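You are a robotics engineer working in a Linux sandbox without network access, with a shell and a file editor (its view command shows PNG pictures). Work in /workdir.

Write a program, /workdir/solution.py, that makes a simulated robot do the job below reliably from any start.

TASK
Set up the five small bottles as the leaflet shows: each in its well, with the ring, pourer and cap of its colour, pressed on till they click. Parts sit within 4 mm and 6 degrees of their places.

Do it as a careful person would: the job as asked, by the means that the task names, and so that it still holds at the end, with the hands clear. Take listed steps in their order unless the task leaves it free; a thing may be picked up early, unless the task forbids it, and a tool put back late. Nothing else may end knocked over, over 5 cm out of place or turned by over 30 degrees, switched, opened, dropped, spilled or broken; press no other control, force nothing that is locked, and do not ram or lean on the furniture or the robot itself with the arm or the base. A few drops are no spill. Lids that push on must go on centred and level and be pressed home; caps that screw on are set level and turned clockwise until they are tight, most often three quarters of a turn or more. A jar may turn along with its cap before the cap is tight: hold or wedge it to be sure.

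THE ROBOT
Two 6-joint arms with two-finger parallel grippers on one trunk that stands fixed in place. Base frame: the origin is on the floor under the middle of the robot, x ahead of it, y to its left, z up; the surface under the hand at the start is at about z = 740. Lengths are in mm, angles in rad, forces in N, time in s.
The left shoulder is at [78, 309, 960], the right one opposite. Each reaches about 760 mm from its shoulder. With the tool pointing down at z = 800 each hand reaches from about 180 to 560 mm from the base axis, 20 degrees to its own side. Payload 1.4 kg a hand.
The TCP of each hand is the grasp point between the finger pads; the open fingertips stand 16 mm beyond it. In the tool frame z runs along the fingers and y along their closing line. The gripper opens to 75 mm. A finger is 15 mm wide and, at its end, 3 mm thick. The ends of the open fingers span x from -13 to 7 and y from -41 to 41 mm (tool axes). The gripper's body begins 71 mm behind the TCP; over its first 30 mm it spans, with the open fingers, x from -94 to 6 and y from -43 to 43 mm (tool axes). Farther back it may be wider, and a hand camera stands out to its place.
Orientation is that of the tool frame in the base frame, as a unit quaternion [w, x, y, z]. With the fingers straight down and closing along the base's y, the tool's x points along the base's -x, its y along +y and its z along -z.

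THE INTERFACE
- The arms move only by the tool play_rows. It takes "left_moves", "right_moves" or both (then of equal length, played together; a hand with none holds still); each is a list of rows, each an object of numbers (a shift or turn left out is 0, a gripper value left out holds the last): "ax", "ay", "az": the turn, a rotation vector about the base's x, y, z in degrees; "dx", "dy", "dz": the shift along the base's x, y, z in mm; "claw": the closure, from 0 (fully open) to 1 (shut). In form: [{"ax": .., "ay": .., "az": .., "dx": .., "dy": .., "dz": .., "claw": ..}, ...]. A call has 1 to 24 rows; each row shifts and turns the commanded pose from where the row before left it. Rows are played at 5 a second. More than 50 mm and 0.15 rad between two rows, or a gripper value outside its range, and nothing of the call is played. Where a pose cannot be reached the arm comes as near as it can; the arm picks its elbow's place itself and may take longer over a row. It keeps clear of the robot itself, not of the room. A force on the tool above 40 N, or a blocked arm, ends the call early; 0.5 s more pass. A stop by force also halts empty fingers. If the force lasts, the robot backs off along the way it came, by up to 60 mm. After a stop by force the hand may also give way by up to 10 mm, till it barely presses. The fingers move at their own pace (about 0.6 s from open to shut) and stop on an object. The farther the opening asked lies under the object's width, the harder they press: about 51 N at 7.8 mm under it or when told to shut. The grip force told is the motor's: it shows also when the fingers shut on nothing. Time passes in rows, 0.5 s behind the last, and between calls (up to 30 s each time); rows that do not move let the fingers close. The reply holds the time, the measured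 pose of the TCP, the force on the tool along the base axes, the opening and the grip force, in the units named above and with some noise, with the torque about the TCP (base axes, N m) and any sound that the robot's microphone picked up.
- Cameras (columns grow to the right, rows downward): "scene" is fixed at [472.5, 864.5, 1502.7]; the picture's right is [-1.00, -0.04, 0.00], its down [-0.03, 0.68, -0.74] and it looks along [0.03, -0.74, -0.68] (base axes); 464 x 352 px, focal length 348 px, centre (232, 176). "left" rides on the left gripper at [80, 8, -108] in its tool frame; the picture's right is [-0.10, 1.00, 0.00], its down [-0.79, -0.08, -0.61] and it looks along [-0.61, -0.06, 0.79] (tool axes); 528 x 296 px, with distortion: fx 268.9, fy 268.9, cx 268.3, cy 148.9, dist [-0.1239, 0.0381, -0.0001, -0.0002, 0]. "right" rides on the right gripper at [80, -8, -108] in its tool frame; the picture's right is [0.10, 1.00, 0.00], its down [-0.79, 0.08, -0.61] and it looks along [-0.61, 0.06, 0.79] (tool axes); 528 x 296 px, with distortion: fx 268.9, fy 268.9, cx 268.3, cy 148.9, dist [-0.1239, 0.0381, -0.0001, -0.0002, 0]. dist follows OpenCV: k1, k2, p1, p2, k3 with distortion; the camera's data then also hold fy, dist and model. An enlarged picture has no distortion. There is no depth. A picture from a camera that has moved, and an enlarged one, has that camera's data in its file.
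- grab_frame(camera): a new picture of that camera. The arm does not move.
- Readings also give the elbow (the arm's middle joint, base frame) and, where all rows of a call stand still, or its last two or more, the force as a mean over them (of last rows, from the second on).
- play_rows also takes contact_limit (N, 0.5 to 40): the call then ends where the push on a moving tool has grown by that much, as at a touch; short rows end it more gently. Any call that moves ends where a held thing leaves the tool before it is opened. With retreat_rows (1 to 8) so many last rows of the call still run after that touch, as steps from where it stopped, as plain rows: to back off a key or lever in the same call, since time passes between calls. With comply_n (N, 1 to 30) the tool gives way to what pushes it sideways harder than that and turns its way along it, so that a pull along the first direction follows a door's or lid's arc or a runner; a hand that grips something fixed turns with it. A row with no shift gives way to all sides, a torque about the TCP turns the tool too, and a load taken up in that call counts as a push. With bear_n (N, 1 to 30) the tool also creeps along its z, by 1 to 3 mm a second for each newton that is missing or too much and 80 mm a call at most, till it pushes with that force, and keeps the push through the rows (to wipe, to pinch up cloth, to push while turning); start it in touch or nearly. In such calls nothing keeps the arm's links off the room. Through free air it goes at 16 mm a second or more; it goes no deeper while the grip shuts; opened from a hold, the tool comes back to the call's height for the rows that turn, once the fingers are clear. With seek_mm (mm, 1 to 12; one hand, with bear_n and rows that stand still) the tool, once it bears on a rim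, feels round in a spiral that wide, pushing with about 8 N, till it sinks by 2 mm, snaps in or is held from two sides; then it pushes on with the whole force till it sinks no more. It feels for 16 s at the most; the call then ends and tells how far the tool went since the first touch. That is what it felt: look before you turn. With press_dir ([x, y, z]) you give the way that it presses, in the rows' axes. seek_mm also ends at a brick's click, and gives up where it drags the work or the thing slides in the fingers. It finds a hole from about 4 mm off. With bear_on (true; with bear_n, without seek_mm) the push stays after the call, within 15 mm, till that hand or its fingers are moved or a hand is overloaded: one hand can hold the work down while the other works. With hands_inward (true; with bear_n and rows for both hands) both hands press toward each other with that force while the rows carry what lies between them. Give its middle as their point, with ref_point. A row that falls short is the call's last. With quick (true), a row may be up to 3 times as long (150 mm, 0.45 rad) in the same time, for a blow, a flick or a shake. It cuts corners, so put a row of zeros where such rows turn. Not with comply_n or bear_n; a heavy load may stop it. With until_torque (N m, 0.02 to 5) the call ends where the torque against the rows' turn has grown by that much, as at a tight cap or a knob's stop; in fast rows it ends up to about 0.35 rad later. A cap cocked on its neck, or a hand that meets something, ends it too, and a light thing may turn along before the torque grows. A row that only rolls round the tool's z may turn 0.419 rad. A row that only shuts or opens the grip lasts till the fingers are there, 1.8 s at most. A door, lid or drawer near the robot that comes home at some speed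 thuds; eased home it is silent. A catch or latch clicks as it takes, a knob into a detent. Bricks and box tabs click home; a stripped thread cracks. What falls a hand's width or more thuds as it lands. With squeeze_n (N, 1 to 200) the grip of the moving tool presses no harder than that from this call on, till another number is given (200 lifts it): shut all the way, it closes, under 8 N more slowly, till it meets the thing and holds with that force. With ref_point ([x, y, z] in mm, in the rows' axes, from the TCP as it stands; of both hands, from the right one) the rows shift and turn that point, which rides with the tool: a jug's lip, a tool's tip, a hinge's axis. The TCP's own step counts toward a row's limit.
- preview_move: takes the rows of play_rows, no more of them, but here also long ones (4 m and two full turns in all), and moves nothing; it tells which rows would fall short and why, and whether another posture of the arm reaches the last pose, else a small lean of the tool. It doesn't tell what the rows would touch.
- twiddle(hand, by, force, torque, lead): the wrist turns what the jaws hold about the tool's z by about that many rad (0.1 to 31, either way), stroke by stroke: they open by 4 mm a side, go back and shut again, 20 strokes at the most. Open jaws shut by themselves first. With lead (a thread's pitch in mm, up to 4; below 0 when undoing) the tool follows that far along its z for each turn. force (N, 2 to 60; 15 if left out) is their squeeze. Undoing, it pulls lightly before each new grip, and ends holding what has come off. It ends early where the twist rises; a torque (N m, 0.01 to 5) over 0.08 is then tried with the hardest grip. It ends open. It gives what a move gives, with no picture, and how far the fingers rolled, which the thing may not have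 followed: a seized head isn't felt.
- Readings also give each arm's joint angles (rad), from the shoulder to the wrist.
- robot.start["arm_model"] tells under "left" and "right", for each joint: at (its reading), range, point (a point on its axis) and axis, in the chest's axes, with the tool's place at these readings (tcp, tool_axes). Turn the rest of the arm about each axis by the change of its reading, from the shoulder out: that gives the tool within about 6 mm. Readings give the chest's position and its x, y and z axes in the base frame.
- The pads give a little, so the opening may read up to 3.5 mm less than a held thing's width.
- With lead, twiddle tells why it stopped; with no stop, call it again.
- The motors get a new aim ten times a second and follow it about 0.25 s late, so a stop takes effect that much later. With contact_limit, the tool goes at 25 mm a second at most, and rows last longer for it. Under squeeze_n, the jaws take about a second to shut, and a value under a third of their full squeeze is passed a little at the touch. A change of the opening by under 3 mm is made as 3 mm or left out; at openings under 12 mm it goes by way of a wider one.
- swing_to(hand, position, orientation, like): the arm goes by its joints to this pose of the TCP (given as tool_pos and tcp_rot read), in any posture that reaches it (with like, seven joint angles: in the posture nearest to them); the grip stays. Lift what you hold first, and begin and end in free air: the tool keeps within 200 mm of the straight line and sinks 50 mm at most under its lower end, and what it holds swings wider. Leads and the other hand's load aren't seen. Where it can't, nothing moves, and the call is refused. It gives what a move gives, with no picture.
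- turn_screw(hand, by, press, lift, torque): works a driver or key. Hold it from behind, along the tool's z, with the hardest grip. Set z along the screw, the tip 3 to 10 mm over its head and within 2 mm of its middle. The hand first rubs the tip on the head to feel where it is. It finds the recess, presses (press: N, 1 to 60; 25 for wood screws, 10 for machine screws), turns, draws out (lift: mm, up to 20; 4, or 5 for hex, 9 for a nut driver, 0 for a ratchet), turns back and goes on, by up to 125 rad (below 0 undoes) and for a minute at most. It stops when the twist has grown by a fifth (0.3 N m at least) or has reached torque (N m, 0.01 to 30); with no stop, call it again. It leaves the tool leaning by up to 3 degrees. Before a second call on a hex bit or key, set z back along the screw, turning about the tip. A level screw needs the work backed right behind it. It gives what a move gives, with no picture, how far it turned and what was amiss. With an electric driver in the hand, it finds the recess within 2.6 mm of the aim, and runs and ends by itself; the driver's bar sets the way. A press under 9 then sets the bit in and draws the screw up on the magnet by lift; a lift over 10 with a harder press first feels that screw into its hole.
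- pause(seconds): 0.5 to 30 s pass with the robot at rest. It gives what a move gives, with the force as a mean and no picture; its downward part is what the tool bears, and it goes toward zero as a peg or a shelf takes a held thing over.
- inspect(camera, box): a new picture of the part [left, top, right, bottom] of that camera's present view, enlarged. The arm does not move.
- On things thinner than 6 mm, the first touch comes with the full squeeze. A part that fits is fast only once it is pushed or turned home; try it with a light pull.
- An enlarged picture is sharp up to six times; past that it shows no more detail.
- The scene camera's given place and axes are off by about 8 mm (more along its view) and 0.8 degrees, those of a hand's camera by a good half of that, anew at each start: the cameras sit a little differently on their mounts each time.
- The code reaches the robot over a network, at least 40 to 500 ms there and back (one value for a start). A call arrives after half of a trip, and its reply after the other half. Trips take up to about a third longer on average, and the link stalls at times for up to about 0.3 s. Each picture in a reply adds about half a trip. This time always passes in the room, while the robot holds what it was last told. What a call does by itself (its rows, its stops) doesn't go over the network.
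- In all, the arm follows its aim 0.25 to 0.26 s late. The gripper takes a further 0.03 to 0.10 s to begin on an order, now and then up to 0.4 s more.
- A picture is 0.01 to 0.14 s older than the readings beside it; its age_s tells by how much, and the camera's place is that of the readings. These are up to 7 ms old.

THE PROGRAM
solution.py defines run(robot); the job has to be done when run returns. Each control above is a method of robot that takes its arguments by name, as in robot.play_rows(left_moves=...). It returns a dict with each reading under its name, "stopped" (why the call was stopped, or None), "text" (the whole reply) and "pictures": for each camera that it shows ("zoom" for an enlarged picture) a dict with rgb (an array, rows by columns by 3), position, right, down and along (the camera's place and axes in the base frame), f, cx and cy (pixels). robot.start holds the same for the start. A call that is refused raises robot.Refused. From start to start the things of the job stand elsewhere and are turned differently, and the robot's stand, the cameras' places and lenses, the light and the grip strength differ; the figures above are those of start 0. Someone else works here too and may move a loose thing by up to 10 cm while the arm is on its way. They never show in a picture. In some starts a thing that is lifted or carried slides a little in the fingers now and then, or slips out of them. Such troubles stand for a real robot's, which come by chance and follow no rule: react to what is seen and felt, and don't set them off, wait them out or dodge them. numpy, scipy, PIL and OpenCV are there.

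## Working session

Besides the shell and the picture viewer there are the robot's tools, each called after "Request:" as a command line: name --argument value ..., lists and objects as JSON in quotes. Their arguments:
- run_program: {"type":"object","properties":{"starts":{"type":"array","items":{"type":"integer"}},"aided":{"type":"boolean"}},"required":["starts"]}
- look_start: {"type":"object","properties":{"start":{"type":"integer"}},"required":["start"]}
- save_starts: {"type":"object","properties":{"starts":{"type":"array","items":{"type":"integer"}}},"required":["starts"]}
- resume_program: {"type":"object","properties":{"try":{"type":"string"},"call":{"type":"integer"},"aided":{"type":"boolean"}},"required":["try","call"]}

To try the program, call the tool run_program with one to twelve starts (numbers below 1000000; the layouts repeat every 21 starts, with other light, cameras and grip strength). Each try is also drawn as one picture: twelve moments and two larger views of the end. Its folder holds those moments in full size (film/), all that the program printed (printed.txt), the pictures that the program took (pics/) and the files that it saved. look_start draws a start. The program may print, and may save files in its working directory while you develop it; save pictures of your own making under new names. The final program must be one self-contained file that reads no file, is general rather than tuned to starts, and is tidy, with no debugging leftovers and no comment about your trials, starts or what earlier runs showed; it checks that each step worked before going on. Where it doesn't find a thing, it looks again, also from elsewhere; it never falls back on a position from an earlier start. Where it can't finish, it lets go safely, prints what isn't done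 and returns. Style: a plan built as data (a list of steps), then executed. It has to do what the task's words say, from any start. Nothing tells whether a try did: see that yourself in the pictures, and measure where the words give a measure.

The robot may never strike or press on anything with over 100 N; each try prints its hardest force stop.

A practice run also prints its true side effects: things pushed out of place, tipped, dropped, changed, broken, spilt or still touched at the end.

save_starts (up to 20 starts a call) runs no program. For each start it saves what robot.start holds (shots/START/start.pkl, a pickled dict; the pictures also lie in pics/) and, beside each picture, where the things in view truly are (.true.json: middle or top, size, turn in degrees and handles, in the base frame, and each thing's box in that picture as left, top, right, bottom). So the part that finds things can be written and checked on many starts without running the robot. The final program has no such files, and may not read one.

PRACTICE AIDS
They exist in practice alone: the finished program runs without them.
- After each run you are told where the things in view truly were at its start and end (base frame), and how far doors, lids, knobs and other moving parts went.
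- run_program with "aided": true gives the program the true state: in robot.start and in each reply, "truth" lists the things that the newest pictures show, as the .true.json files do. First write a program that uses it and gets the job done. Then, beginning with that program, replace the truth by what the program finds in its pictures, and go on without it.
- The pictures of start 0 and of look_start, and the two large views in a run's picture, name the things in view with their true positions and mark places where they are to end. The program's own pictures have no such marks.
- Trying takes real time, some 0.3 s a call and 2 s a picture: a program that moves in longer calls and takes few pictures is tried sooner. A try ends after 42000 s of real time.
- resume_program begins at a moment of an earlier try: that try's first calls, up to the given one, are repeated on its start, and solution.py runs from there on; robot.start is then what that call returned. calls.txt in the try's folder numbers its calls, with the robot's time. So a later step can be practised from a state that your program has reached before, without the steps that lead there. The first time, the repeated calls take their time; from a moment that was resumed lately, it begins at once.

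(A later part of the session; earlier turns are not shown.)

```bash
cd /workdir && cat src/c_vision.py
```

```text
# ---------------------------------------------------------------- pictures and shapes

# The order of the wells on the leaflet and on the rack's strip, from left to right.
COLOURS = ('orange', 'red', 'purple', 'green', 'blue')
# How clearly a pixel has a colour (above 0 maybe, above 1 surely), from log(red / green) and log(blue / green).
TINTS = {
    'orange': lambda u, v, light: np.where(light > 175, np.minimum((u - 0.36) / 0.3, (-v - 0.1 - 0.28 * u) / 0.4),
                                           np.minimum((u - 0.54) / 0.15, (-v - 0.2 - 0.28 * u) / 0.3)),
    'red': lambda u, v, light: np.minimum((u - 0.34 + 0.9 * np.minimum(v + 0.05, 0)) / 0.45,
                                          np.minimum(v + 0.22 + 0.28 * u, 0.14 - v) / 0.1),
    'purple': lambda u, v, light: np.minimum((v - 0.16) / 0.25, (u - 0.06) / 0.15),
    'green': lambda u, v, light: np.minimum((-u - 0.14) / 0.3, (0.2 * u - v - 0.1) / 0.1),
    'blue': lambda u, v, light: np.minimum((v - 0.1) / 0.25, (0.03 - u) / 0.15),
}
DARKEST = {'orange': 48, 'red': 36, 'purple': 12, 'green': 12, 'blue': 12}      # the rack is a dark orange
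TABLE_RGB = np.array([205.0, 193.0, 163.0])
SURE, LIKELY = 0.8, 0.66        # scores of recognise()
FLOORS = (TABLE, WELL_FLOOR, RACK_TOP, BLOCK_TOP)


@dataclass(frozen=True)
class Shape:
    """A turned part. Heights run along its axis, from the face on which it sits when fitted."""
    coloured: np.ndarray    # convex pieces of its coloured outline, three (height, radius) circles each
    middle: float           # the height of the middle of that outline
    solid: tuple            # (from, to, radius) cylinders that make up all of it
    rests: tuple            # (height of its origin, rise of its axis) for the ways in which it can rest


SHAPES = {
    'bottle': Shape(np.array([[(26, 25.1), (60, 25.1), (100, 25.1)]]), 63,
                    ((0, 112, 25.2), (112, 126, 20), (126, 154, 12)), ((0, 90), (25, 0))),
    'ring': Shape(np.array([[(0, 18.7), (15.4, 18.7), (16, 18.1)]]), 8,
                  ((0, 16, 18.7),), ((0, 90), (18.7, 0))),
    'pourer': Shape(np.array([[(-20, 6.1), (-16, 6.5), (2, 6.5)], [(0, 15.3), (2, 15.3), (4, 15.3)],
                              [(2, 10.8), (8, 10.8), (16, 10.8)]]
                             + [[(z - 1.4, 6.5), (z, 8.2), (z + 1.4, 6.5)] for z in (-14.5, -10.55, -6.6, -2.65)]), 0,
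                    ((-20, 0, 8.2), (0, 4, 15.3), (4, 16, 10.8), (16, 41, 4.8)), ((15.8, -18), (20, 90))),
    'cap': Shape(np.array([[(0, 9.3), (3, 9.3), (4, 8.4)], [(0, 8.45), (29, 8.0), (31, 5.0)]]), 15,
                 ((0, 31, 9.0),), ((9.3, -2), (0, 90), (31, -90))),
}


def tint_of(rgb):
    red, green, blue = np.moveaxis(np.log(rgb + 5), -1, 0)
    return red - green, blue - green, rgb[..., 0]


def camera_frame(picture):
    u, _, v = np.linalg.svd(np.array([picture['right'], picture['down'], picture['along']], float).T)
    return pose(u @ v, picture['position'])


class Lens:
    def __init__(self, picture):
        self.f, self.centre = picture['f'], np.array([picture['cx'], picture['cy']]) - 0.5
        self.bend = (0.0, 0.0) if picture.get('dist') is None else picture['dist'][:2]
        self.size = np.array(picture['rgb'].shape[1::-1])

    def stretch(self, xy):
        square = (xy * xy).sum(-1, keepdims=True)
        return 1 + self.bend[0] * square + self.bend[1] * square ** 2

    def rays(self, pixels):
        """Where the pixels' rays meet the plane at depth 1."""
        xy = seen = (np.asarray(pixels, float) - self.centre) / self.f
        for _ in range(8):
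            xy = seen / self.stretch(xy)
        return xy

    def pixels(self, camera, points):
        local = (np.asarray(points, float) - camera[:3, 3]) @ camera[:3, :3]
        xy = np.where(local[..., 2:] > 1, np.clip(local[..., :2] / np.maximum(local[..., 2:], 1), -3, 3), 3)
        return xy * self.stretch(xy) * self.f + self.centre

    def shows(self, pixels, border=0):
        return np.all((pixels >= border) & (pixels <= self.size - 1 - border), axis=-1)


class Viewpoint:
    """The readings at which a picture was taken; its place follows the arm's latest calibration."""

    def __init__(self, arm, picture):
        self.arm, self.q, self.torque = arm, arm.q.copy(), arm.load_torque(arm.q)
        self.mount = inverse(chain(arm.side, arm.reading)[0]) @ camera_frame(picture)

    def camera(self, build=None):
        build = build or self.arm.build
        return build.tool(self.q, self.torque) @ build.mount_error @ self.mount


def filled(mask, share):
    """A mask without its holes, and without inlets whose radius is under this share of its size."""
    radius = share * np.sqrt(np.count_nonzero(mask)) + 0.5
    grown = cv2.distanceTransform(1 - mask, cv2.DIST_L2, cv2.DIST_MASK_PRECISE) <= radius
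    closed = mask | (cv2.distanceTransform(grown.astype(np.uint8), cv2.DIST_L2, cv2.DIST_MASK_PRECISE) > radius)
    return cv2.drawContours(closed, cv2.findContours(closed, cv2.RETR_EXTERNAL, cv2.CHAIN_APPROX_SIMPLE)[0], -1, 1, -1)


class Picture:
    """A new picture of a hand's camera, whole or enlarged."""

    def __init__(self, arm, box=None):
        if box is None:
            data = arm.robot.grab_frame(camera=arm.name)['pictures'][arm.name]
        else:
            data = arm.robot.inspect(camera=arm.name, box=[int(v) for v in box])['pictures']['zoom']
        self.arm, self.lens, self.viewpoint = arm, Lens(data), Viewpoint(arm, data)
        self.raw = np.asarray(data['rgb'])
        self.develop()

    def develop(self):
        """Takes over the arm's latest calibration."""
        self.camera = self.viewpoint.camera()
        self.forget()

    def forget(self):
        for name in ('image', 'tint'):
            self.__dict__.pop(name, None)

    @cached_property
    def image(self):
        return cv2.GaussianBlur(self.raw * self.arm.gains, (0, 0), 0.7)

    @cached_property
    def tint(self):
        return tint_of(self.image)

    def pixels(self, points):
        return self.lens.pixels(self.camera, points)

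    def directions(self, pixels):
        xy = self.lens.rays(pixels)
        return np.concatenate([xy, np.ones_like(xy[..., :1])], -1) @ self.camera[:3, :3].T

    def at_height(self, pixels, height):
        """Where the pixels' rays meet a level plane."""
        rays = self.directions(pixels)
        return self.camera[:3, 3] + rays * (height - self.camera[2, 3]) / np.minimum(rays[..., 2:], -1e-3)

    def sample(self, pixels, layer=None):
        pixels = pixels.astype(np.float32)
        return cv2.remap(self.image if layer is None else layer, pixels[..., 0], pixels[..., 1], cv2.INTER_LINEAR,
                         borderMode=cv2.BORDER_REPLICATE)

    def blobs(self, colour, least=12):
        """Masks of the patches of one colour, with their holes and the inlets of print and gloss filled."""
        strength = np.minimum(TINTS[colour](*self.tint), (self.image.max(2) - DARKEST[colour]) / 12)
        count, labels, stats, _ = cv2.connectedComponentsWithStats((strength > 0).astype(np.uint8))
        areas, cores = stats[:, cv2.CC_STAT_AREA], np.bincount(labels[strength > 1], minlength=count)
        masks, taken = [], np.zeros(labels.shape, np.uint8)
        for label in sorted(np.flatnonzero((areas >= least) & (cores >= np.maximum(3, 0.1 * areas))), key=lambda k: -areas[k]):
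            mask = (labels == label).astype(np.uint8)
            if label == 0 or taken[mask > 0].mean() > 0.5:
                continue
            masks.append(filled(mask, 0.075))
            taken |= masks[-1]
        return masks

    def outline(self, mask, count=140):
        """Rays through a mask's edge, to a fraction of a pixel, and the colour just outside each."""
        points, normals = [], []
        for contour in cv2.findContours(mask, cv2.RETR_EXTERNAL, cv2.CHAIN_APPROX_NONE)[0]:
            line = ndimage.gaussian_filter1d(contour[:, 0].astype(float), 1.5, axis=0, mode='wrap')
            along = np.roll(line, -2, 0) - np.roll(line, 2, 0)
            points.append(line)
            normals.append(along[:, ::-1] * (-1, 1) / (np.linalg.norm(along, axis=1, keepdims=True) + 1e-9))
        points, normals = np.vstack(points + [np.zeros((0, 2))]), np.vstack(normals + [np.zeros((0, 2))])
        keep = np.flatnonzero(self.lens.shows(points, 4))
        if len(keep) < 8:
            return np.zeros((0, 2)), np.zeros((0, 3))
        keep = keep[np.unique(np.linspace(0, len(keep) - 1, count).astype(int))]
        points, normals, steps = points[keep], normals[keep], np.arange(-3, 4.01, 0.5)
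        colours = self.sample(points[:, None] + normals[:, None] * steps[:, None])
        change = ((colours[:, 2:] - colours[:, :-2]) ** 2).sum(2) * np.exp(-((steps[1:-1] - 0.5) / 3) ** 2)
        change = np.maximum(change - 0.5 * change.max(1, keepdims=True), 0) + 1e-9
        return self.lens.rays(points + normals * (change @ steps[1:-1] / change.sum(1))[:, None]), colours[:, -1]


def balance(picture):
    """Sets a camera's gains so that the table top, the commonest bright surface, has its own colour."""
    pixels = picture.raw[:picture.raw.shape[0] // 2].reshape(-1, 3).astype(float)
    value = pixels.max(1)
    bright = pixels[(value >= np.percentile(value, 65)) & (pixels.min(1) > 0.56 * value)]
    if len(bright) > 2000:
        picture.arm.gains = (TABLE_RGB / np.median(bright, axis=0)).astype(np.float32)
        picture.develop()


FAN = np.linspace(0, 2 * np.pi, 72, endpoint=False)


def tangents(pieces, origins, axes):
    """Lines that touch the outline of each convex piece, for several poses in the camera's frame."""
    centres = origins[:, None, None] + pieces[..., :1] * axes[:, None, None]
    discs = (np.eye(3) - axes[:, :, None] * axes[:, None])[:, None, None] * pieces[..., 1, None, None] ** 2
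    conics = discs - centres[..., None] * centres[..., None, :]
    conics = conics / conics[..., 2:, 2:]
    middle = conics[..., :2, 2]
    spread = middle[..., None] * middle[..., None, :] - conics[..., :2, :2]

    def support(angles):
        c, s = np.cos(angles)[:, :, None], np.sin(angles)[:, :, None]
        square = spread[..., 0, :1] * c * c + 2 * spread[..., 0, 1:] * c * s + spread[..., 1, 1:] * s * s
        return middle[..., :1] * c + middle[..., 1:] * s + np.sqrt(np.maximum(square, 0))

    angles = np.broadcast_to(FAN, centres.shape[:2] + FAN.shape)
    reach = support(angles)
    lead = reach[:, :, :-1] - reach[:, :, 1:]
    after = np.roll(lead, -1, 3)
    crossing = FAN + FAN[1] * np.clip(lead / (lead - after + 1e-15), 0, 1)
    flanks = np.concatenate([np.take_along_axis(crossing, flip.argmax(3)[..., None], 3)[..., 0]
                             for flip in ((lead < 0) & (after >= 0), (lead >= 0) & (after < 0))], 2)
    angles = np.concatenate([angles, flanks], 2)
    return np.stack([np.cos(angles), np.sin(angles), -np.concatenate([reach.max(2), support(flanks).max(2)], 2)], 3)


def outside(kind, camera, origins, axes, rays, nearby=False):
    """How far outside a part's coloured outline each ray passes (at depth 1), for each pose.

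    With nearby, all poses are taken to be next to the first, which is much faster."""
    origins, axes = (np.atleast_2d(origins) - camera[:3, 3]) @ camera[:3, :3], np.atleast_2d(axes) @ camera[:3, :3]
    rays, pieces = np.c_[rays, np.ones(len(rays))], SHAPES[kind].coloured

    def distance(some):
        lines = tangents(some, origins, axes)
        if not nearby:
            return (lines @ rays.T).max(2).min(1)
        first = lines[0] @ rays.T
        piece = first.max(1).argmin(0)
        return (lines[:, piece, first.argmax(1)[piece, np.arange(len(rays))]] * rays).sum(2)

    result = distance(pieces)
    if kind == 'bottle':        # A label is a band: the end that faces the camera is open.
        eye = -origins[0] @ axes[0]
        for end, faces in ((pieces[:, :1], eye < pieces[0, 0, 0]), (pieces[:, 2:], eye > pieces[0, 2, 0])):
            if faces:
                result = np.maximum(result, -distance(np.repeat(end, 3, axis=1)))
    return result


@dataclass
class Fit:
    kind: str
    origin: np.ndarray
    axis: np.ndarray
    misfit: float = 1.0         # 0 if all outline points lie on the model, 1 if none do
    covered: float = 0.0        # mm of outline that agree with the model
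    spread: np.ndarray = None   # covariance of the middle
    rest: tuple = None          # the height of its origin and the rise of its axis, where it is known to rest

    @property
    def middle(self):
        return self.origin + SHAPES[self.kind].middle * self.axis

    @property
    def convincing(self):
        return self.misfit < 0.5 and self.covered > {'bottle': 42, 'cap': 20}.get(self.kind, 32)

    def moved(self, frame):
        return replace(self, origin=apply(frame, self.origin), axis=frame[:3, :3] @ self.axis)

    def rested(self, middle):
        """This part exactly as it must rest, with its middle over the given place."""
        height, rise = self.rest
        axis = level(heading(self.axis)) * np.cos(rise) + UP * np.sin(rise)
        return replace(self, origin=np.r_[(middle - SHAPES[self.kind].middle * axis)[:2], height], axis=axis)


def fit_outline(picture, rays, guess, shift, swing, rise, coarse=3.0, across=None, pivot=None):
    """Fits a part's pose to outline rays. The guess is trusted to within shift (mm along the base axes, at the
    pivot's height), swing (rad, about the vertical or towards 'across') and rise (rad, at right angles to that)."""
    height, camera = SHAPES[guess.kind].middle if pivot is None else pivot, picture.camera
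    anchor = guess.origin + height * guess.axis
    depth = (guess.middle - camera[:3, 3]) @ camera[:3, 2]
    if across is None:
        across = np.cross(UP, guess.axis) if abs(guess.axis[2]) < 0.9 else camera[:3, 0]
    second = unit(np.cross(guess.axis, across))
    tilts = np.array([np.cross(second, guess.axis), second])
    prior = np.diag(1 / np.r_[np.broadcast_to(shift, 3), swing, rise] ** 2)
    probes = np.vstack([np.zeros(5), np.diag([0.01, 0.01, 0.01, 5e-4, 5e-4])])
    fine = max(0.1, 0.45 * depth / picture.lens.f)
    state = np.zeros(5)
    for scale in np.geomspace(max(coarse, fine), fine, 4):
        for _ in range(4):
            states = state + probes
            axes = guess.axis + states[:, 3:] @ tilts
            axes /= np.linalg.norm(axes, axis=1, keepdims=True)
            gaps = outside(guess.kind, camera, anchor + states[:, :3] - height * axes, axes, rays, True) * depth
            slopes = (gaps[1:] - gaps[0]).T / probes[1:].sum(1)
            weights = min(1, 30 / len(rays)) / (1 + (gaps[0] / (2 * scale)) ** 2) ** 2 / scale ** 2
            information = slopes.T @ (slopes * weights[:, None]) + prior
            step = np.linalg.solve(information, slopes.T @ (weights * gaps[0]) + prior @ state)
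            state -= step
            if np.abs(slopes @ step).max() < 0.15 * scale:
                break
    axis = unit(guess.axis + state[3:] @ tilts)
    origin = anchor + state[:3] - height * axis
    gaps = outside(guess.kind, camera, origin, axis, rays)[0] * depth
    agree = np.abs(gaps) < 3 * fine + 0.2
    spacing = np.median(np.linalg.norm(np.diff(rays, axis=0), axis=1)) * depth
    return Fit(guess.kind, origin, axis, float(np.mean(gaps ** 2 / (gaps ** 2 + (2 * fine + 0.2) ** 2))),
               agree.sum() * spacing, np.linalg.inv(information)[:3, :3])


def overlap(picture, fit, mask):
    """The share that a mask and a part's outline have in common, as far as the picture goes."""
    left, top, width, height = cv2.boundingRect(mask)
    pixels = np.stack(np.meshgrid(np.linspace(left - 0.6 * width, left + 1.6 * width, 48),
                                  np.linspace(top - 0.6 * height, top + 1.6 * height, 48)), 2).reshape(-1, 2)
    pixels = pixels[picture.lens.shows(pixels)].round().astype(int)
    model = outside(fit.kind, picture.camera, fit.origin, fit.axis, picture.lens.rays(pixels))[0] < 0
    seen = mask[pixels[:, 1], pixels[:, 0]] > 0
    return (model & seen).sum() / max((model | seen).sum(), 1)


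def recognise(picture, patch, floors, doubt, kinds=tuple(SHAPES)):
    """The resting part that explains a patch best, as (score, fit).

    floors(place) tells at which heights parts can rest; doubt is how far off the picture's own height may be."""
    centre, eye = np.argwhere(patch).mean(0)[::-1], picture.camera[:3, 3]
    found, outlines = [], {}
    for kind in kinds:
        shape = SHAPES[kind]
        for (lift, rise), floor in itertools.product(shape.rests, FLOORS):
            in_hole = (kind, rise) == ('pourer', 90)
            if in_hole and floor != WELL_FLOOR:
                continue
            inlets = 0.16 if kind == 'bottle' else 0.25 if in_hole else 0       # left by the print, or by the spout
            if inlets not in outlines:
                mask = filled(patch, inlets) if inlets else patch
                outlines[inlets] = mask, picture.outline(mask)[0]
            (mask, rays), rise = outlines[inlets], rise * DEG
            middle = picture.at_height(centre, floor + lift + shape.middle * np.sin(rise))
            depth = (middle - eye) @ picture.camera[:3, 2]
            area = mask.sum() * (depth / picture.lens.f) ** 2 * depth / norm(middle - eye)
            least, most = {'bottle': (900, 5200), 'ring': (380, 1700), 'pourer': (380, 1400), 'cap': (170, 850)}[kind]
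            if len(rays) < 12 or not least < area < most or depth > 1000 or floor not in floors(middle):
                continue
            turns = [0.0] if abs(rise) > 1 else np.arange(16) * np.pi / 8
            axes = np.array([level(turn) * np.cos(rise) + UP * np.sin(rise) for turn in turns])
            costs = np.array([np.minimum(np.abs(outside(kind, picture.camera, middle - shape.middle * axis, axis, rays))
                                         * depth, 6).mean() for axis in axes])
            best = int(costs.argmin())
            if costs[best] > (5.2 if kind == 'bottle' else 3.2):
                continue
            dips = np.where(np.abs((np.arange(len(axes)) - best + 8) % 16 - 8) > 2, costs, np.inf)
            others = {'cap': [(best + 8) % 16], 'pourer': [int(dips.argmin())]}.get(kind, []) if len(axes) > 1 else []
            for axis in axes[[best] + others]:
                guess = Fit(kind, middle - shape.middle * axis, axis)
                fit = fit_outline(picture, rays, guess, (40, 40, doubt), 0.5 if len(axes) > 1 else doubt / 250,
                                  doubt / 250, 8.0 if kind == 'bottle' else 3.0)
                strain = ((fit.middle[2] - middle[2]) / (doubt + 0.015 * (eye[2] - middle[2]))) ** 2 \
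                    + ((np.arcsin(fit.axis[2]) - rise) / (0.05 + doubt / 200)) ** 2
                fit.rest = floor + lift, rise
                found.append((overlap(picture, fit, mask) - 0.5 * fit.misfit - 0.01 * strain, fit))
    return max(found, key=lambda item: item[0], default=(0.0, None))


def zoom_box(lens, pixels, border=1.25, most=6):
    """The part of a camera's view, enlarged at most so many times, that holds these pixels."""
    low, high = pixels.min(0), pixels.max(0)
    share = np.clip(((high - low) * border + 10) / lens.size, 1 / most, 0.98).max()
    half = lens.size * share / 2
    centre = np.clip((low + high) / 2, half, lens.size - half)
    return np.r_[centre - half, centre + half].round()


def rim_points(fit):
    """Points round a part's coloured outline."""
    first = unit(np.cross(fit.axis, (0.31, 0.53, 0.79)))
    circle = np.outer(np.cos(FAN[::6]), first) + np.outer(np.sin(FAN[::6]), np.cross(fit.axis, first))
    circles = SHAPES[fit.kind].coloured.reshape(-1, 2)
    return (fit.origin + circles[:, :1, None] * fit.axis + circles[:, 1:, None] * circle).reshape(-1, 3)


def close_up(arm, fits, border=1.5):
    pixels = arm.lens.pixels(arm.tool @ arm.camera_in_tool, np.vstack([rim_points(fit) for fit in fits]))
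    return Picture(arm, zoom_box(arm.lens, np.clip(pixels, 0, arm.lens.size), border))


def refind(picture, colour, guess, shift, swing, rise, reach=6.0, beside=(), **options):
    """Fits a part that is within reach (mm) of where it is expected; it may be partly hidden.

    Outline that belongs to the parts beside it, or borders on the fingers or on another part, is left out."""
    depth = (guess.middle - picture.camera[:3, 3]) @ picture.camera[:3, 2]
    masks = picture.blobs(colour, 25)
    if not masks or depth < 40:
        return None
    rays, behind = picture.outline(np.max(masks, axis=0), 700)
    own = (behind.max(1) > 62) & np.all([TINTS[other](*tint_of(behind)) < 1 for other in COLOURS if other != colour], axis=0)
    for other in beside if len(rays) else ():
        if (other.middle - picture.camera[:3, 3]) @ picture.camera[:3, 2] > 70:
            own &= outside(other.kind, picture.camera, other.origin, other.axis, rays)[0] * depth > 1.0
    rays, fit = rays[own], None
    for _ in range(3 if len(rays) >= 15 else 0):
        near = rays[np.abs(outside(guess.kind, picture.camera, guess.origin, guess.axis, rays)[0]) * depth < reach]
        if len(near) < 15:
            break
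        fit = fit_outline(picture, near[::1 + len(near) // 250], guess, shift, swing, rise, reach / 2, **options)
        if norm(fit.middle - guess.middle) < 0.4 * reach:
            break
        guess = fit
    return fit


# ---------------------------------------------------------------- self-calibration

FINGERTIPS = np.array([(6.2, -38.9, 16), (6.2, 38.9, 16)])


def fingertip_picture(arm):
    return Picture(arm, zoom_box(arm.lens, arm.lens.pixels(arm.mount, FINGERTIPS), 1.2))


def locate_camera(arm, pictures):
    """Finds where a camera sits from the open fingertips, which are all that stays dark in its pictures."""
    lens, mount = pictures[0].lens, arm.mount
    dark = np.max([picture.raw.max(2) for picture in pictures], axis=0) < 105
    labels = ndimage.label(cv2.morphologyEx(dark.astype(np.uint8), cv2.MORPH_OPEN, np.ones((3, 3))))[0]
    columns, crosses, wanted = np.flatnonzero(labels[-1]), [], []
    for tip in FINGERTIPS if len(columns) else ():
        column = lens.pixels(mount, tip)[0]
        pixels = np.argwhere(labels == labels[-1, columns[np.abs(columns - column).argmin()]])[:, ::-1]
        pixels = pixels[np.abs(pixels[:, 0] - column) < 0.1 * lens.f]
        if len(pixels) < 200:
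            return
        rays = np.c_[lens.rays(pixels), np.ones(len(pixels))] @ mount[:3, :3].T
        _, y, z = (mount[:3, 3] + rays * (tip[0] - mount[0, 3]) / rays[:, :1]).T
        end = np.sort(z)[-6]
        crosses.append(np.cross(np.eye(3), unit((tip[0], y[np.abs(z - end + 1.9) < 1.1].mean(), end) - mount[:3, 3])))
        wanted.append(crosses[-1] @ (tip - mount[:3, 3]))
    if crosses:
        shift = np.linalg.lstsq(np.vstack(crosses), np.concatenate(wanted), rcond=None)[0]
        if norm(shift) < 25:
            arm.usual[Build.MOUNT][:3] = shift
            arm.build = Build(arm.side, arm.usual)


@dataclass
class Sighting:
    colour: str
    viewpoint: Viewpoint
    local: Fit              # in the camera's frame
    score: float

    @property
    def key(self):
        return self.local.kind, self.colour

    @property
    def fit(self):
        return self.local.moved(self.viewpoint.camera())


def calibrate(arms, sightings, rounds=3):
    """Fits both arms' Build so that the sightings of each part agree; gives where the parts are."""
    size = len(Build.USUAL)
    marks = list(dict.fromkeys(s.key for s in sightings))
    views = list(dict.fromkeys(s.viewpoint for s in sightings))
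    numbers = np.array([(arm.build.numbers - arm.usual) / Build.SPREAD for arm in arms])
    columns = 2 * size + 3 * len(marks)
    prior = np.zeros((2 * size + 6, columns))
    prior[:2 * size, :2 * size] = np.eye(2 * size)
    prior[2 * size:, Build.BASE], prior[2 * size:, size:][:, Build.BASE] = np.eye(6), -np.eye(6)
    for _ in range(rounds):
        cameras = {}
        for index, arm in enumerate(arms):
            builds = [Build(arm.side, arm.usual + (numbers[index] + probe) * Build.SPREAD)
                      for probe in np.vstack([np.zeros(size), 1e-3 * np.eye(size)])]
            cameras.update({view: np.array([view.camera(build) for build in builds]) for view in views if view.arm is arm})
        slopes, gaps = np.zeros((len(sightings), 4, columns)), np.zeros((len(sightings), 4))
        for row, sighting in enumerate(sightings):
            frames, first = cameras[sighting.viewpoint], arms.index(sighting.viewpoint.arm) * size
            points = frames[:, :3, :3] @ sighting.local.middle + frames[:, :3, 3]
            ray, mark = unit(points[0] - frames[0, :3, 3]), 2 * size + 3 * marks.index(sighting.key)
            side = unit(np.cross(ray, frames[0, :3, 1]))
            trust = np.array([side / 0.9, np.cross(ray, side) / 0.7, ray / (1 + 0.015 * norm(sighting.local.middle))])
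            slopes[row, :3, first:first + size] = trust @ (points[1:] - points[0]).T / 1e-3
            slopes[row, :3, mark:mark + 3], slopes[row, 3, mark + 2] = -trust, 1.0
            gaps[row] = np.r_[trust @ points[0], -sighting.local.rested(points[0]).middle[2]]
        start = np.r_[numbers.ravel(), np.zeros(3 * len(marks))]
        weights = np.ones(len(sightings))
        for scale in (30, 15, 8, 5, 3, 3, 3, 3):
            system = np.vstack([(slopes * weights[:, None, None]).reshape(-1, columns), prior])
            wanted = -np.r_[(gaps * weights[:, None]).ravel(), prior @ start]
            change = np.linalg.solve(system.T @ system + 1e-9 * np.eye(columns), system.T @ wanted)
            misses = np.linalg.norm(gaps + slopes @ change, axis=1)
            weights = 1 / np.sqrt(1 + (misses / scale) ** 4)
        numbers += change[:2 * size].reshape(2, size)
    for arm, own in zip(arms, numbers):
        arm.build = Build(arm.side, arm.usual + own * Build.SPREAD)
    return dict(zip(marks, change[2 * size:].reshape(-1, 3)))
```

```bash
cd /workdir && cat src/d_scene.py; cat dev/tr.py dev/ed.py dev/t17.py dev/t16.py dev/pv.py build.py
```

```text
# ---------------------------------------------------------------- what is on the table

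# Postures from which one arm sees all that it can reach, high above the bottles; from the inside out.
SURVEY = np.array([(49, 25, 59, 72, 112, 8), (37, 4, 97, 72, 77, 83), (23, 32, 66, 76, 96, -14),
                   (16, -3, 102, 72, 100, 31), (5, 9, 81, 80, 98, -16), (4, 4, 98, 72, 96, -35),
                   (-3, 6, 94, 49, 92, 3), (-9, 8, 98, 71, 77, 40), (-28, -2, 123, 1, 84, 67),
                   (-30, 21, 75, 79, 92, -47), (-32, 16, 79, 77, 85, 0), (-52, 24, 68, 77, 100, -85)]) * DEG


def enlargements(whole, colours):
    """Yields (colour, picture, mask) for the coloured patches of a picture, the small ones enlarged."""
    tile, small = whole.lens.size / 3, []
    for colour in colours:
        for mask in whole.blobs(colour):
            left, top, width, height = cv2.boundingRect(mask)
            box = np.array([(left, top), (left + width, top + height)])
            spot = whole.at_height(box.mean(0), TABLE + 10)
            reach = norm(spot - whole.camera[:3, 3])
            if not whole.lens.shows(box, 2).all() or reach > 950 or mask.sum() * (reach / whole.lens.f) ** 2 < 120:
                continue
            if np.any(box[1] - box[0] > 0.7 * tile):
                yield colour, whole, mask
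            else:
                small.append((colour, box))
    while small:
        def inside(corner):
            return [item for item in small if np.all((item[1] >= corner + 1) & (item[1] <= corner + tile - 1))]

        corners = [np.clip((a[0, 0] - 5, b[0, 1] - 5), 0, whole.lens.size - tile).round() for _, a in small for _, b in small]
        group = max(map(inside, corners), key=len) or small[:1]
        small = [item for item in small if not any(item is member for member in group)]
        zoom = Picture(whole.arm, zoom_box(whole.lens, np.vstack([box for _, box in group]), 1.1, 4))
        for colour in {colour for colour, _ in group}:
            for mask in zoom.blobs(colour, 100):
                pixel = whole.pixels(zoom.camera[:3, 3] + 300 * zoom.directions(np.argwhere(mask).mean(0)[::-1]))
                if any(own == colour and np.all((box[0] <= pixel) & (pixel <= box[1])) for own, box in group):
                    yield colour, zoom, mask


def plan_view(pictures, points, pale=False):
    """The median colour that the pictures show at a grid of points; black where none shows them.

    With pale, strong colours do not count."""
    views = []
    for arm in {picture.arm for picture in pictures}:
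        own = [picture for picture in pictures if picture.arm is arm]
        clear = cv2.erode((np.max([picture.raw.max(2) for picture in own], axis=0) > 110).astype(np.uint8), np.ones((7, 7)))
        for picture in own:
            pixels, rays = picture.pixels(points), points - picture.camera[:3, 3]
            good = picture.lens.shows(pixels, 1) & (picture.sample(pixels, clear) > 0) \
                & (np.linalg.norm(rays, axis=2) < -2.6 * rays[..., 2])
            rgb = picture.sample(pixels)
            good &= rgb.min(2) >= 0.64 * pale * rgb.max(2)
            views.append(np.where(good[..., None], rgb, np.float32(np.inf)))
    views = np.sort(views, axis=0)
    count = np.isfinite(views).sum(0)[None]
    middle = (np.take_along_axis(views, count // 2 % len(views), 0) + np.take_along_axis(views, (count - 1) // 2, 0))[0] / 2
    return np.where(count[0] > 0, middle, 0)


def grid(frame, xs, ys):
    x, y = np.meshgrid(xs, ys)
    return apply(frame, np.stack([x, y, 0 * x], 2))


def within(x, y, left, right, near, far):
    return (left < x) & (x < right) & (near < y) & (y < far)


def match_pattern(pictures, centre, reach, feature, pattern, size, turns=(0, 2 * np.pi), pale=False):
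    """The level frame, within reach of a centre, in which a pattern of weights that is size mm across
    matches a feature of the plan view best. Gives (score, frame)."""
    step, found = 5.0, []
    span = np.arange(-(size // 10), size // 10 + 1) * step
    xs = np.arange(-reach - size / 2, reach + size / 2, step)
    seen = feature(plan_view(pictures, grid(pose(np.eye(3), centre), xs, xs), pale)).astype(np.float32)
    for turn in np.arange(*turns, 3 * DEG):
        weights = pattern(*np.moveaxis(grid(pose(rot_z(-turn), 0), span, span)[..., :2], 2, 0)).astype(np.float32)
        match = cv2.filter2D(seen, -1, weights / np.abs(weights).sum(), borderType=cv2.BORDER_CONSTANT)
        match *= np.hypot(xs, xs[:, None]) < reach
        row, column = np.unravel_index(match.argmax(), match.shape)
        found.append((match[row, column], turn, xs[column], xs[row]))
    _, turn, x, y = max(found)
    frame = pose(rot_z(turn), centre + (x, y, 0))
    xs, ys = np.arange(-size / 2, size / 2), np.arange(-120.0, 120.0)
    seen = feature(plan_view(pictures, grid(frame, xs, ys), pale))
    x, y = np.meshgrid(xs, ys)
    weights = np.mean([pattern(x + shift, y + shift) for shift in np.arange(-0.4, 0.5, 0.2)], axis=0)
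    x, y, weights = x[weights != 0], y[weights != 0], weights[weights != 0]

    def loss(change):
        c, s = np.cos(change[2] / 150), np.sin(change[2] / 150)
        where = [s * x + c * y + change[1] - ys[0], c * x - s * y + change[0] - xs[0]]
        return -ndimage.map_coordinates(seen, where, order=1) @ weights / np.abs(weights).sum()

    best = optimize.minimize(loss, np.zeros(3), method='Nelder-Mead',
                             options={'initial_simplex': np.vstack([np.zeros(3), 2 * np.eye(3)]), 'xatol': 0.05})
    return -best.fun, frame @ pose(rot_z(best.x[2] / 150), (*best.x[:2], 0))


def holes(x, y, pitch):
    """The distance from the nearest of five places in a row."""
    return np.hypot(x - pitch * np.clip(np.round(x / pitch), -2, 2), y)


def find_rack(pictures):
    """Its frame lies in the middle well's mouth; x runs to the right as seen from the white strip."""
    def feature(rgb):
        return np.clip(rgb[..., 1] / 80 - 1.7, -1.5, 1) * (rgb[..., 1] > 0)

    def pattern(x, y):
        strip, rim = within(x, y, -180.3, 180.3, -61.1, -34.5), holes(x, y, WELL_PITCH) - 26.8
        edges = np.where(strip, 3.0 * ~within(x, y, -175.3, 175.3, -56.1, -39.5), -3.0 * within(x, y, -185.3, 185.3, -66.1, -29.5))
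        body = np.where(within(x, y, -186, 186, -29, 34), -0.5, 0.5 * within(x, y, -186, 186, 40, 100))
        return edges + body + 4 * np.sign(rim) * (np.abs(rim) < 2.5)
    return match_pattern(pictures, np.array([480, 100, RACK_TOP]), 420, feature, pattern, 440)


def find_block(pictures):
    def feature(rgb):
        return np.where(rgb[..., 0] > 100, np.clip((rgb[..., 0] - rgb[..., 2]) / (rgb[..., 0] + 30) / 0.08 - 3.4, -1, 1), -1)

    def pattern(x, y):
        return np.where(within(x, y, -120, 120, -24, 24), 1.0 - 5 * (holes(x, y, 46) < 9), -1.0 * within(x, y, -132, 132, -36, 36))
    return match_pattern(pictures, np.array([450, 0, BLOCK_TOP]), 500, feature, pattern, 290)


def find_leaflet(pictures, rack):
    """Its frame lies in the middle of its foot, with y to the back. It is greyer than the table."""
    def feature(rgb):
        grey, pale = np.log((rgb[..., 2] + 5) / (rgb[..., 0] + 5)), rgb.min(2) > 90
        return np.interp(grey - np.median(grey[pale]), (-0.1, 0.08, 0.17, 0.24), (-1, 1, 1, 0)) * pale

    def pattern(x, y):
        return np.where(within(x, y, -210, 210, 0, 70), 1.0, -1.0 * within(x, y, -250, 250, -52, 40))
    facing = heading(rack[:3, 0]) + np.array([-45, 45]) * DEG
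    return match_pattern(pictures, np.r_[rack[:2, 3], TABLE], 300, feature, pattern, 540, facing, True)


def find_table(pictures):
    """Places on the table top, each as x, y and its distance from the table's edge."""
    points = grid(pose(np.eye(3), (0, 0, TABLE)), np.arange(100, 900, 5.0), np.arange(-800, 900, 5.0))
    tint = np.log((plan_view(pictures, points) + 5) / (TABLE_RGB + 5))
    bare = (tint.mean(2) > -0.4) & (np.ptp(tint, axis=2) < 0.16)
    labels = ndimage.label(ndimage.binary_opening(bare, iterations=2))[0]
    top = filled(np.pad(labels == np.bincount(labels[labels > 0], minlength=1).argmax(), 20).astype(np.uint8), 0.08)
    inside = 5 * cv2.distanceTransform(top, cv2.DIST_L2, 5)[20:-20, 20:-20]
    return np.dstack([points[..., :2], inside])[::3, ::3][inside[::3, ::3] > 0]


class Scene:
    """What is known of the table: the furniture's frames, and each part's pose under its (kind, colour)."""

    def __init__(self, arms):
        self.arms, self.things, self.fitted = arms, {}, set()
        self.rack = self.block = self.leaflet = self.table = None
        self.failures, self.lost = Counter(), {}

    def well(self, colour):
        return apply(self.rack, ((COLOURS.index(colour) - 2) * WELL_PITCH, 0, WELL_FLOOR - RACK_TOP))

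    def place(self, key):
        """A part as it stands when it is fitted."""
        kind, colour = key
        below = self.things['bottle', colour].origin if ('bottle', colour) in self.fitted else self.well(colour)
        return Fit(kind, np.r_[below[:2], SEATS[kind].height], UP)

    def space(self, without=None):
        return Space(self, [fit for key, fit in {**self.lost, **self.things}.items() if key != without])

    def note(self, key, fit):
        self.things[key] = fit
        self.lost.pop(key, None)

    def lose(self, key, fit=None):
        """A part that is not seen where it should be still counts as an obstacle there, until it is found."""
        self.lost[key] = self.things.pop(key, fit)
        self.fitted.discard(key)

    def outlook(self, key):
        """The room that there will be when a part's turn has come."""
        kinds = list(SHAPES)
        turn = kinds.index(key[0])
        return Space(self, [self.place(other) for other in itertools.product(kinds[:turn + 1], COLOURS) if other != key]
                     + [fit for (kind, _), fit in self.things.items() if kinds.index(kind) > turn])

    def inland(self, place):
        """How far a place is from the table's edge."""
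        gaps = np.linalg.norm(self.table[:, :2] - place[:2], axis=1)
        return self.table[gaps.argmin(), 2] - max(gaps.min() - 10, 0)

    def floors(self, place):
        if self.rack is None:
            return [TABLE]
        x, y, _ = apply(inverse(self.rack), place)
        if within(x, y, -185, 185, -62, 32):
            return [WELL_FLOOR, RACK_TOP] if holes(x, y, WELL_PITCH) < 30 else [RACK_TOP]
        return [WELL_FLOOR, BLOCK_TOP] if within(*apply(inverse(self.block), place)[:2], -115, 115, -19, 19) else [TABLE]

    def sweep(self, arm):
        """Pictures from all survey postures: the whole views, and the coloured patches with their pictures."""
        wholes, tips, patches = [], [], []
        for index, q in enumerate(SURVEY):
            arm.follow([q])
            arm.rest()
            wholes.append(Picture(arm))
            if index == 0:
                balance(wholes[0])
            patches += enlargements(wholes[-1], COLOURS)
            if index % 2 == 0:
                tips.append(fingertip_picture(arm))
            for picture in wholes + [patch[1] for patch in patches]:
                picture.forget()
        arm.follow([PARK])
        locate_camera(arm, tips)
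        return wholes, patches

    def survey(self):
        """Looks over the whole table with both hands, which also calibrates them."""
        wholes, sightings, doubtful = [], [], []
        for arm in self.arms[1:]:
            arm.follow([PARK])
        for arm in self.arms:
            views, patches = self.sweep(arm)
            wholes += views
            for colour, picture, mask in patches:
                picture.develop()
                score, fit = recognise(picture, mask, self.floors, 12.0)
                if score > SURE:
                    sightings.append(Sighting(colour, picture.viewpoint, fit.moved(inverse(picture.camera)), score))
                else:
                    doubtful.append((colour, picture, mask))
                picture.forget()
        if len(sightings) < 20:
            raise Trouble('too few parts were seen')
        for key, place in calibrate(self.arms, sightings).items():
            best = max((sighting for sighting in sightings if sighting.key == key), key=lambda sighting: sighting.score)
            self.things[key] = best.fit.rested(place if norm(place - best.fit.middle) < 8 else best.fit.middle)
        for picture in wholes:
            picture.develop()
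        self.table, self.block, (score, self.rack) = find_table(wholes), find_block(wholes)[1], find_rack(wholes)
        self.leaflet = find_leaflet(wholes, self.rack)[1]
        if score < 0.25:
            raise Trouble('the rack was not seen')
        self.add_missing(doubtful)

    def claimed(self, key, fit):
        """Whether another known part of the same colour is where this one seems to be."""
        return any(colour == key[1] and kind != key[0] and norm(other.middle - fit.middle) < (40 if kind == 'bottle' else 15)
                   for (kind, colour), other in self.things.items())

    def add_missing(self, patches):
        """Takes the best of the patches that may show a part whose place is not known."""
        found = []
        for colour, picture, mask in patches:
            if any((kind, colour) not in self.things for kind in SHAPES):
                picture.develop()
                found.append((*recognise(picture, mask, self.floors, 2.5), colour))
                picture.forget()
        for score, fit, colour in sorted(found, key=lambda item: -item[0]):
            if score > LIKELY and (fit.kind, colour) not in self.things and not self.claimed((fit.kind, colour), fit):
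                self.note((fit.kind, colour), fit.rested(fit.middle))

    def beside(self, key):
        return [fit for (kind, colour), fit in self.things.items() if colour == key[1] and kind != key[0]]

    def measure(self, arm, key):
        """A close look at a loose part where it was last seen; None if it is not there."""
        (kind, colour), guess = key, self.things[key]
        picture = close_up(arm, [guess], 1.3 if kind == 'bottle' else 1.9)
        found = [recognise(picture, mask, self.floors, 1.5, (kind,)) for mask in picture.blobs(colour, 150)]
        score, fit = max((item for item in found if item[0] > LIKELY and not self.claimed(key, item[1])),
                         key=lambda item: item[0], default=(0.0, None))
        if score < SURE:
            swing = 0.01 if abs(guess.axis[2]) > 0.9 else 0.15
            partly = refind(picture, colour, fit or guess, (4, 4, 1.5), swing, 0.01, 6, self.beside(key))
            if partly and partly.convincing:
                fit = replace(partly, rest=(fit or guess).rest)
        return fit and fit.rested(fit.middle)

    def watch_bottles(self, arm):
        """Notes the loose bottles in view that are not where they were."""
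        loose = [colour for colour in COLOURS if ('bottle', colour) not in self.fitted]
        picture = Picture(arm) if loose else None
        for colour in loose:
            for mask in picture.blobs(colour, 300):
                score, fit = recognise(picture, mask, self.floors, 2.5, ('bottle',))
                known = self.things.get(('bottle', colour))
                if score > SURE and (known is None or norm(known.middle - fit.middle) > 12):
                    self.note(('bottle', colour), fit.rested(fit.middle))
"""dev harness: tracing, checkpoints, resume"""
import sys;sys.path.insert(0,'/workdir/dev')
import core,pickle,time,traceback,os,builtins
from core import *
np.set_printoptions(precision=1,suppress=True,linewidth=200)
NAMES=dict(zip(('vodka','schnapps','puree','cordial','syrup'),COLOURS))
def key_of(n):
    w=n.split();return (w[-1],NAMES.get(w[1]) if w[-1]=='bottle' else w[0])
class Proxy:
    def __init__(s,r,n=0): s.r=r;s.start=r.start;s.Refused=r.Refused;s.n=n;s.t=0;s.truth={};s.pics=0
    def __getattr__(s,name):
        def call(**k):
            r=getattr(s.r,name)(**k);s.n+=1;s.t=r.get('time_s',s.t);s.last=r
            if r.get('truth') is not None: s.truth={key_of(t['name']):t for t in r['truth'] if len(t['name'].split())>1}
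            extra=[l for l in r['text'].split('\n') if l.strip() and not l.startswith(('left_','right_','chest','time_s','left joints','right joints','stops so far'))]
            if extra and name in('play_rows','swing_to','pause'): log('   >>',' | '.join(extra)[:260])
            return r
        return call
R=None;LOG=None;T0=time.time()
def log(*a): print('%4d %5.0f'%(R.n,R.t),*a,file=LOG,flush=True)
def say(*a): builtins.print('[%d]'%R.n,*a);log('!!',*a)
core.print=say
def wrap(cls,name,before=None,after=None):
    f=getattr(cls,name)
    def g(*a,**k):
        if before: before(*a,**k)
        r=f(*a,**k)
        if after: after(r,*a,**k)
        return r
    setattr(cls,name,g)
def fd(f): return 'None' if f is None else '%s %s ax %s mis %.2f cov %.0f'%(f.kind,f.origin,(f.axis*100).round().astype(int),f.misfit,f.covered)
def hd(h): return '%s %s%s c%.1f gap%.0f'%(h.arm.name,h.grip and h.grip.slant,'e' if h.grip and h.grip.endwise else '',h.cost,h.gap) if h else 'none'
def tc(k): return np.array(R.truth[k]['centre']) if k in R.truth else None
wrap(Worker,'pick',lambda w,p,h,l:log('pick',p.key,hd(h),'relay' if l else ''),lambda r,w,p,h,l:log(' picked gap',h.arm.gap,fd(h.arm.held)))
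wrap(Scene,'measure',None,lambda r,s,a,k:log(' measure',fd(r),'was',s.things[k].origin))
wrap(Worker,'reach',None,lambda r,w,a,t,s:log(' reached err',t[:3,3]-a.tool[:3,3],'turn %.1f'%(norm(rotvec(t[:3,:3]@a.tool[:3,:3].T))/DEG)))
wrap(Worker,'put_down',lambda w,p:log('put_down'),lambda r,w,p:log(' left at',fd(w.scene.things[p.key])))
wrap(Worker,'put_in',lambda w,p:log('put_in'))
wrap(Worker,'drag',lambda w,p:log('drag'))
wrap(Worker,'last_look',lambda w,a,k:log(' last look',a.q/DEG),lambda r,w,a,k:r.any() and log(' drift',r))
wrap(Worker,'press',lambda w,p:log('press'))
wrap(Worker,'search',lambda w,k:log('search',k),lambda r,w,k:log(' found',fd(w.scene.things[k])))
wrap(Worker,'inspect',None,lambda r,w,p,a,t:log(' inspect',a.name,fd(r),'off',r.origin-p.place.origin))
wrap(Worker,'sight',None,lambda r,w,p,o:log(' sight',r-o,'held',fd(w.carried[0].held)))
_refind=core.refind
def refind(picture,colour,guess,*a,**k):
    f=_refind(picture,colour,guess,*a,**k)
    log('    refind',guess.kind,'None' if f is None else 'd %s tilt %.1f mis %.2f cov %.0f'%(f.middle-guess.middle,angle(f.axis,guess.axis)/DEG,f.misfit,f.covered))
    if KEEP: pickle.dump((picture.raw,picture.lens,picture.camera,picture.arm.gains,colour,guess,a,k,f),open('rf_%04d_%s.pkl'%(R.n,guess.kind),'wb'))
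    return f
core.refind=refind;KEEP=True
def pre_lower(w,p,o):
    a,k,g=w.carried;h=a.held.moved(a.tool);s=''
    if R.truth:
        R.grab_frame(camera='scene');c=tc(k);b=tc(('bottle',k[1]))
        mid={'bottle':77,'ring':8,'pourer':10.5,'cap':15.5}[k[0]]
        if c is not None and b is not None and k[0]!='bottle': s='true rel %s est %s'%(c-b-(0,0,h.origin[2]+mid-822.5),(h.origin+mid*h.axis-o)*(1,1,0))
    log(' hover',h.origin-o,'lean %.1f'%(angle(h.axis,UP)/DEG),s)
wrap(Worker,'lower_in',pre_lower,lambda r,w,p,o:log(' lowered',r,apply(w.carried[0].tool,w.carried[0].held.origin)-o))
wrap(Arm,'push',None,lambda r,a,q,f,*x:norm(f)>9 and log('   push %.0f'%norm(f),a.tool[:3,3]))
def save(w,name,*more):
    rb=w.robot;w.robot=None
    for a in w.arms: a.robot=None
    pickle.dump((R.n,w,*more),open(name,'wb'));w.robot=rb
    for a in w.arms: a.robot=rb
_co=core.carry_out;PLAN=[]
def carry_out(w,st):
    if st in PLAN: save(w,'ck_%04d.pkl'%R.n,PLAN)
    log('=====',st.action,st.key,'real %.0f'%(time.time()-T0));r=_co(w,st)
    if r: PLAN.remove(st)
    return r
core.carry_out=carry_out
_mp=core.make_plan
def make_plan(w):
    p=_mp(w);PLAN[:]=[s for s in p if ONLY(s)];log('rack',w.scene.rack[:2,3],heading(w.scene.rack[:3,0])/DEG,'lost',[(k,c) for k in SHAPES for c in COLOURS if (k,c) not in w.scene.things]);return list(PLAN)
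core.make_plan=make_plan
ONLY=lambda s:True
def run(robot,resume=None):
    global R,LOG
    LOG=open('trace.txt','w');R=Proxy(robot)
    try:
        if resume is None: return core.run(R)
        R.n,w,plan=pickle.load(open(resume,'rb'));w.robot=R
        for a in w.arms: a.robot=R
        PLAN[:]=[s for s in plan if ONLY(s)];execute(w,list(PLAN));w.withdraw()
    except Exception: builtins.print(traceback.format_exc()[-1200:]);log(traceback.format_exc())
    finally: builtins.print('calls',R.n,'sim %.0f real %.0f cpu %.0f'%(R.t,time.time()-T0,time.process_time()))
def load(robot,ck):
    global R,LOG
    LOG=open('trace.txt','w');R=Proxy(robot)
    R.n,w,plan=pickle.load(open(ck,'rb'));w.robot=R
    for a in w.arms: a.robot=R
    PLAN[:]=plan
    return w
def snap(name,point,half=40,cam='scene'):
    from PIL import Image
    p=R.grab_frame(camera='scene')['pictures']['scene'];l=Lens(p);c=l.pixels(camera_frame(p),np.array(point,float))
    h=np.array([half,half*352/464]);c=np.clip(c,h,l.size-h)
    z=R.inspect(camera='scene',box=[int(v) for v in np.r_[c-h,c+h]])['pictures']['zoom'];Image.fromarray(np.asarray(z['rgb'])).save(name+'.png')
def hand(name,arm):
    from PIL import Image
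    Image.fromarray(Picture(arm).raw).save(name+'.png')
def sub(f,a,b,n=1):
    f='/workdir/src/'+{'a':'a_geometry','b':'b_arm','c':'c_vision','d':'d_scene','e':'e_planning','f':'f_skills','g':'g_job'}[f]+'.py'
    s=open(f).read();assert s.count(a)>=1,(f,a);assert n==0 or s.count(a)==n,(s.count(a),a);open(f,'w').write(s.replace(a,b))
def span(f,a,b,new):
    f='/workdir/src/'+{'a':'a_geometry','b':'b_arm','c':'c_vision','d':'d_scene','e':'e_planning','f':'f_skills','g':'g_job'}[f]+'.py'
    s=open(f).read();assert s.count(a)==1,(s.count(a),a);i=s.index(a);j=len(s) if b is None else s.index(b,i+1);open(f,'w').write(s[:i]+new+s[j:])
# planning check from a checkpoint
import sys,glob;from core import *
import pickle
np.set_printoptions(precision=1,suppress=True,linewidth=200)
def desc(h): return 'none' if not h else '%s %4d%s c%.1f gap%.0f'%(h.arm.name[0].upper(),h.grip.slant,'e' if h.grip.endwise else '',h.cost,h.gap)
n,w,plan=pickle.load(open(sys.argv[1],'rb'));S=w.scene
if not hasattr(S,'lost'): S.lost={}
k=tuple(sys.argv[2:4]);f=S.things[k];print(f.origin,f.axis,apply(inverse(S.rack),f.origin))
P=Planner(S,k,len(sys.argv)>4);print('direct',desc(P.direct(f)),'relay',desc(P.relay(f)),[desc(h) for h in P.grasps(f)])
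import time
for sp,nm in ((P.space,'now'),(P.later,'later'),(Space(S,[]),'empty')):
    t=time.time();g=P.dragging(f,sp);print(nm,'drag %.1f'%g.cost,g and (g.arm.name,g.course,'tilt %.0f'%(angle(g.tool[:3,2],-UP)/DEG),apply(g.tool,(2.5,0,16))-f.middle,apply(g.end,(2.5,0,16))-f.middle,g.arm.solve(g.tool,0)/DEG),'effort %.1f'%P.effort(f,sp),'%.1fs'%(time.time()-t))
# offline planning test
from off import *
def desc(h): return 'none' if not h else '%s %4d%s c%.1f gap%.0f'%(h.arm.name[0].upper(),h.grip.slant,'e' if h.grip.endwise else '',h.cost,h.gap)
for i in map(int,sys.argv[1:]):
    S=pickle.load(open(f'/tmp/scene{i}.pkl','rb'));S.failures=Counter();S.lost={};t0=time.time()
    Wk=Worker.__new__(Worker);Wk.scene=S;plan=make_plan(Wk);print('==',i,'%.1fs'%(time.time()-t0));bad=[];PR=[]
    for st in plan:
        k=st.key
        if st.action=='check': continue
        if k in S.things:
            f=S.things[k];t0=time.time();aside=st.action!='fit';P=Planner(S,k,aside);d=Hold(np.inf) if aside else P.direct(f);r=None
            if d.cost>RELAY_COST: r=P.relay(f)
            h=d if r is None or d.cost<r.cost+RELAY_COST else r;t1=time.time();extra=''
            if h:
                a=h.arm;a.gap=75
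                try:
                    q=P.viewing(a,f,h.tool);a.q=PARK.copy();p=S.space().route(a,q);extra='view %.0f'%(np.abs(q-a.solve(h.tool)).max()/DEG)
                except Trouble as e: extra=str(e)
            if not h: g,e=P.dragging(f);extra='DRAG %.1f'%g.cost+(' tilt %.0f %s'%(angle(g.tool[:3,2],-UP)/DEG,g.tool[:3,3]-f.middle) if g else '')
            if aside or h.cost>3.5 or 'view' not in extra: print(st.action[:4],'%-7s %-7s'%k,'r',[int(norm((f.origin-arm_foot(s))[:2])) for s in(1,-1)],'rack',apply(inverse(S.rack),f.middle)[:2].round(),'az %4.0f'%(heading(f.axis)/DEG),'| direct',desc(d),'| relay',desc(r) if r is not None else '-',extra,'%.1f+%.1fs'%(t1-t0,time.time()-t1))
            if aside:
                if h: S.things[k]=P.staging(h.arm,h.grip.held,h.grip.width)[1]
                continue
            if SEATS[k[0]].width: PR.append(desc(P.pressing(P.place))[:-6])
        S.things[k]=S.place(k);S.fitted.add(k)
    print('press',PR[5:])
"""python3 dev/pv.py rundir item... : sheet of the pictures taken at these calls (a-b for a range); fN for a film frame"""
import sys,glob,re,os
from sheet import sheet
d='/workdir/runs/'+sys.argv[1];calls=[l.split() for l in open(d+'/calls.txt')]
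pics=[p for p in sorted(glob.glob(d+'/pics/*.png'),key=lambda f:int(f.split('/')[-1].split('_')[0])) if not p.split('/')[-1].startswith('000_')]
at=dict(zip([int(c[0]) for c in calls if c[-1] in('inspect','grab_frame')][-len(pics):],pics))
fs,ls=[],[]
for it in sys.argv[2:]:
    if it[0]=='f': fs+=sorted(glob.glob(d+'/film/%02d_*'%int(it[1:])));ls.append(fs[-1].split('/')[-1]);continue
    a,b=(list(map(int,it.split('-')))*2)[:2] if '-' not in it else map(int,it.split('-'))
    for c in range(a,b+1):
        if c in at: fs.append(at[c]);ls.append(c)
w=int(os.environ.get('W',400));sheet(fs,'/workdir/pics/sheet.png',int(os.environ.get('C',3)),ls,(w,w*296//528));print(ls)
import glob,sys
src='\n\n'.join(open(f).read() for f in sorted(glob.glob('/workdir/src/*.py')))
open('/workdir/dev/core.py','w').write(src)
if 'final' in sys.argv: open('/workdir/solution.py','w').write(src)
```

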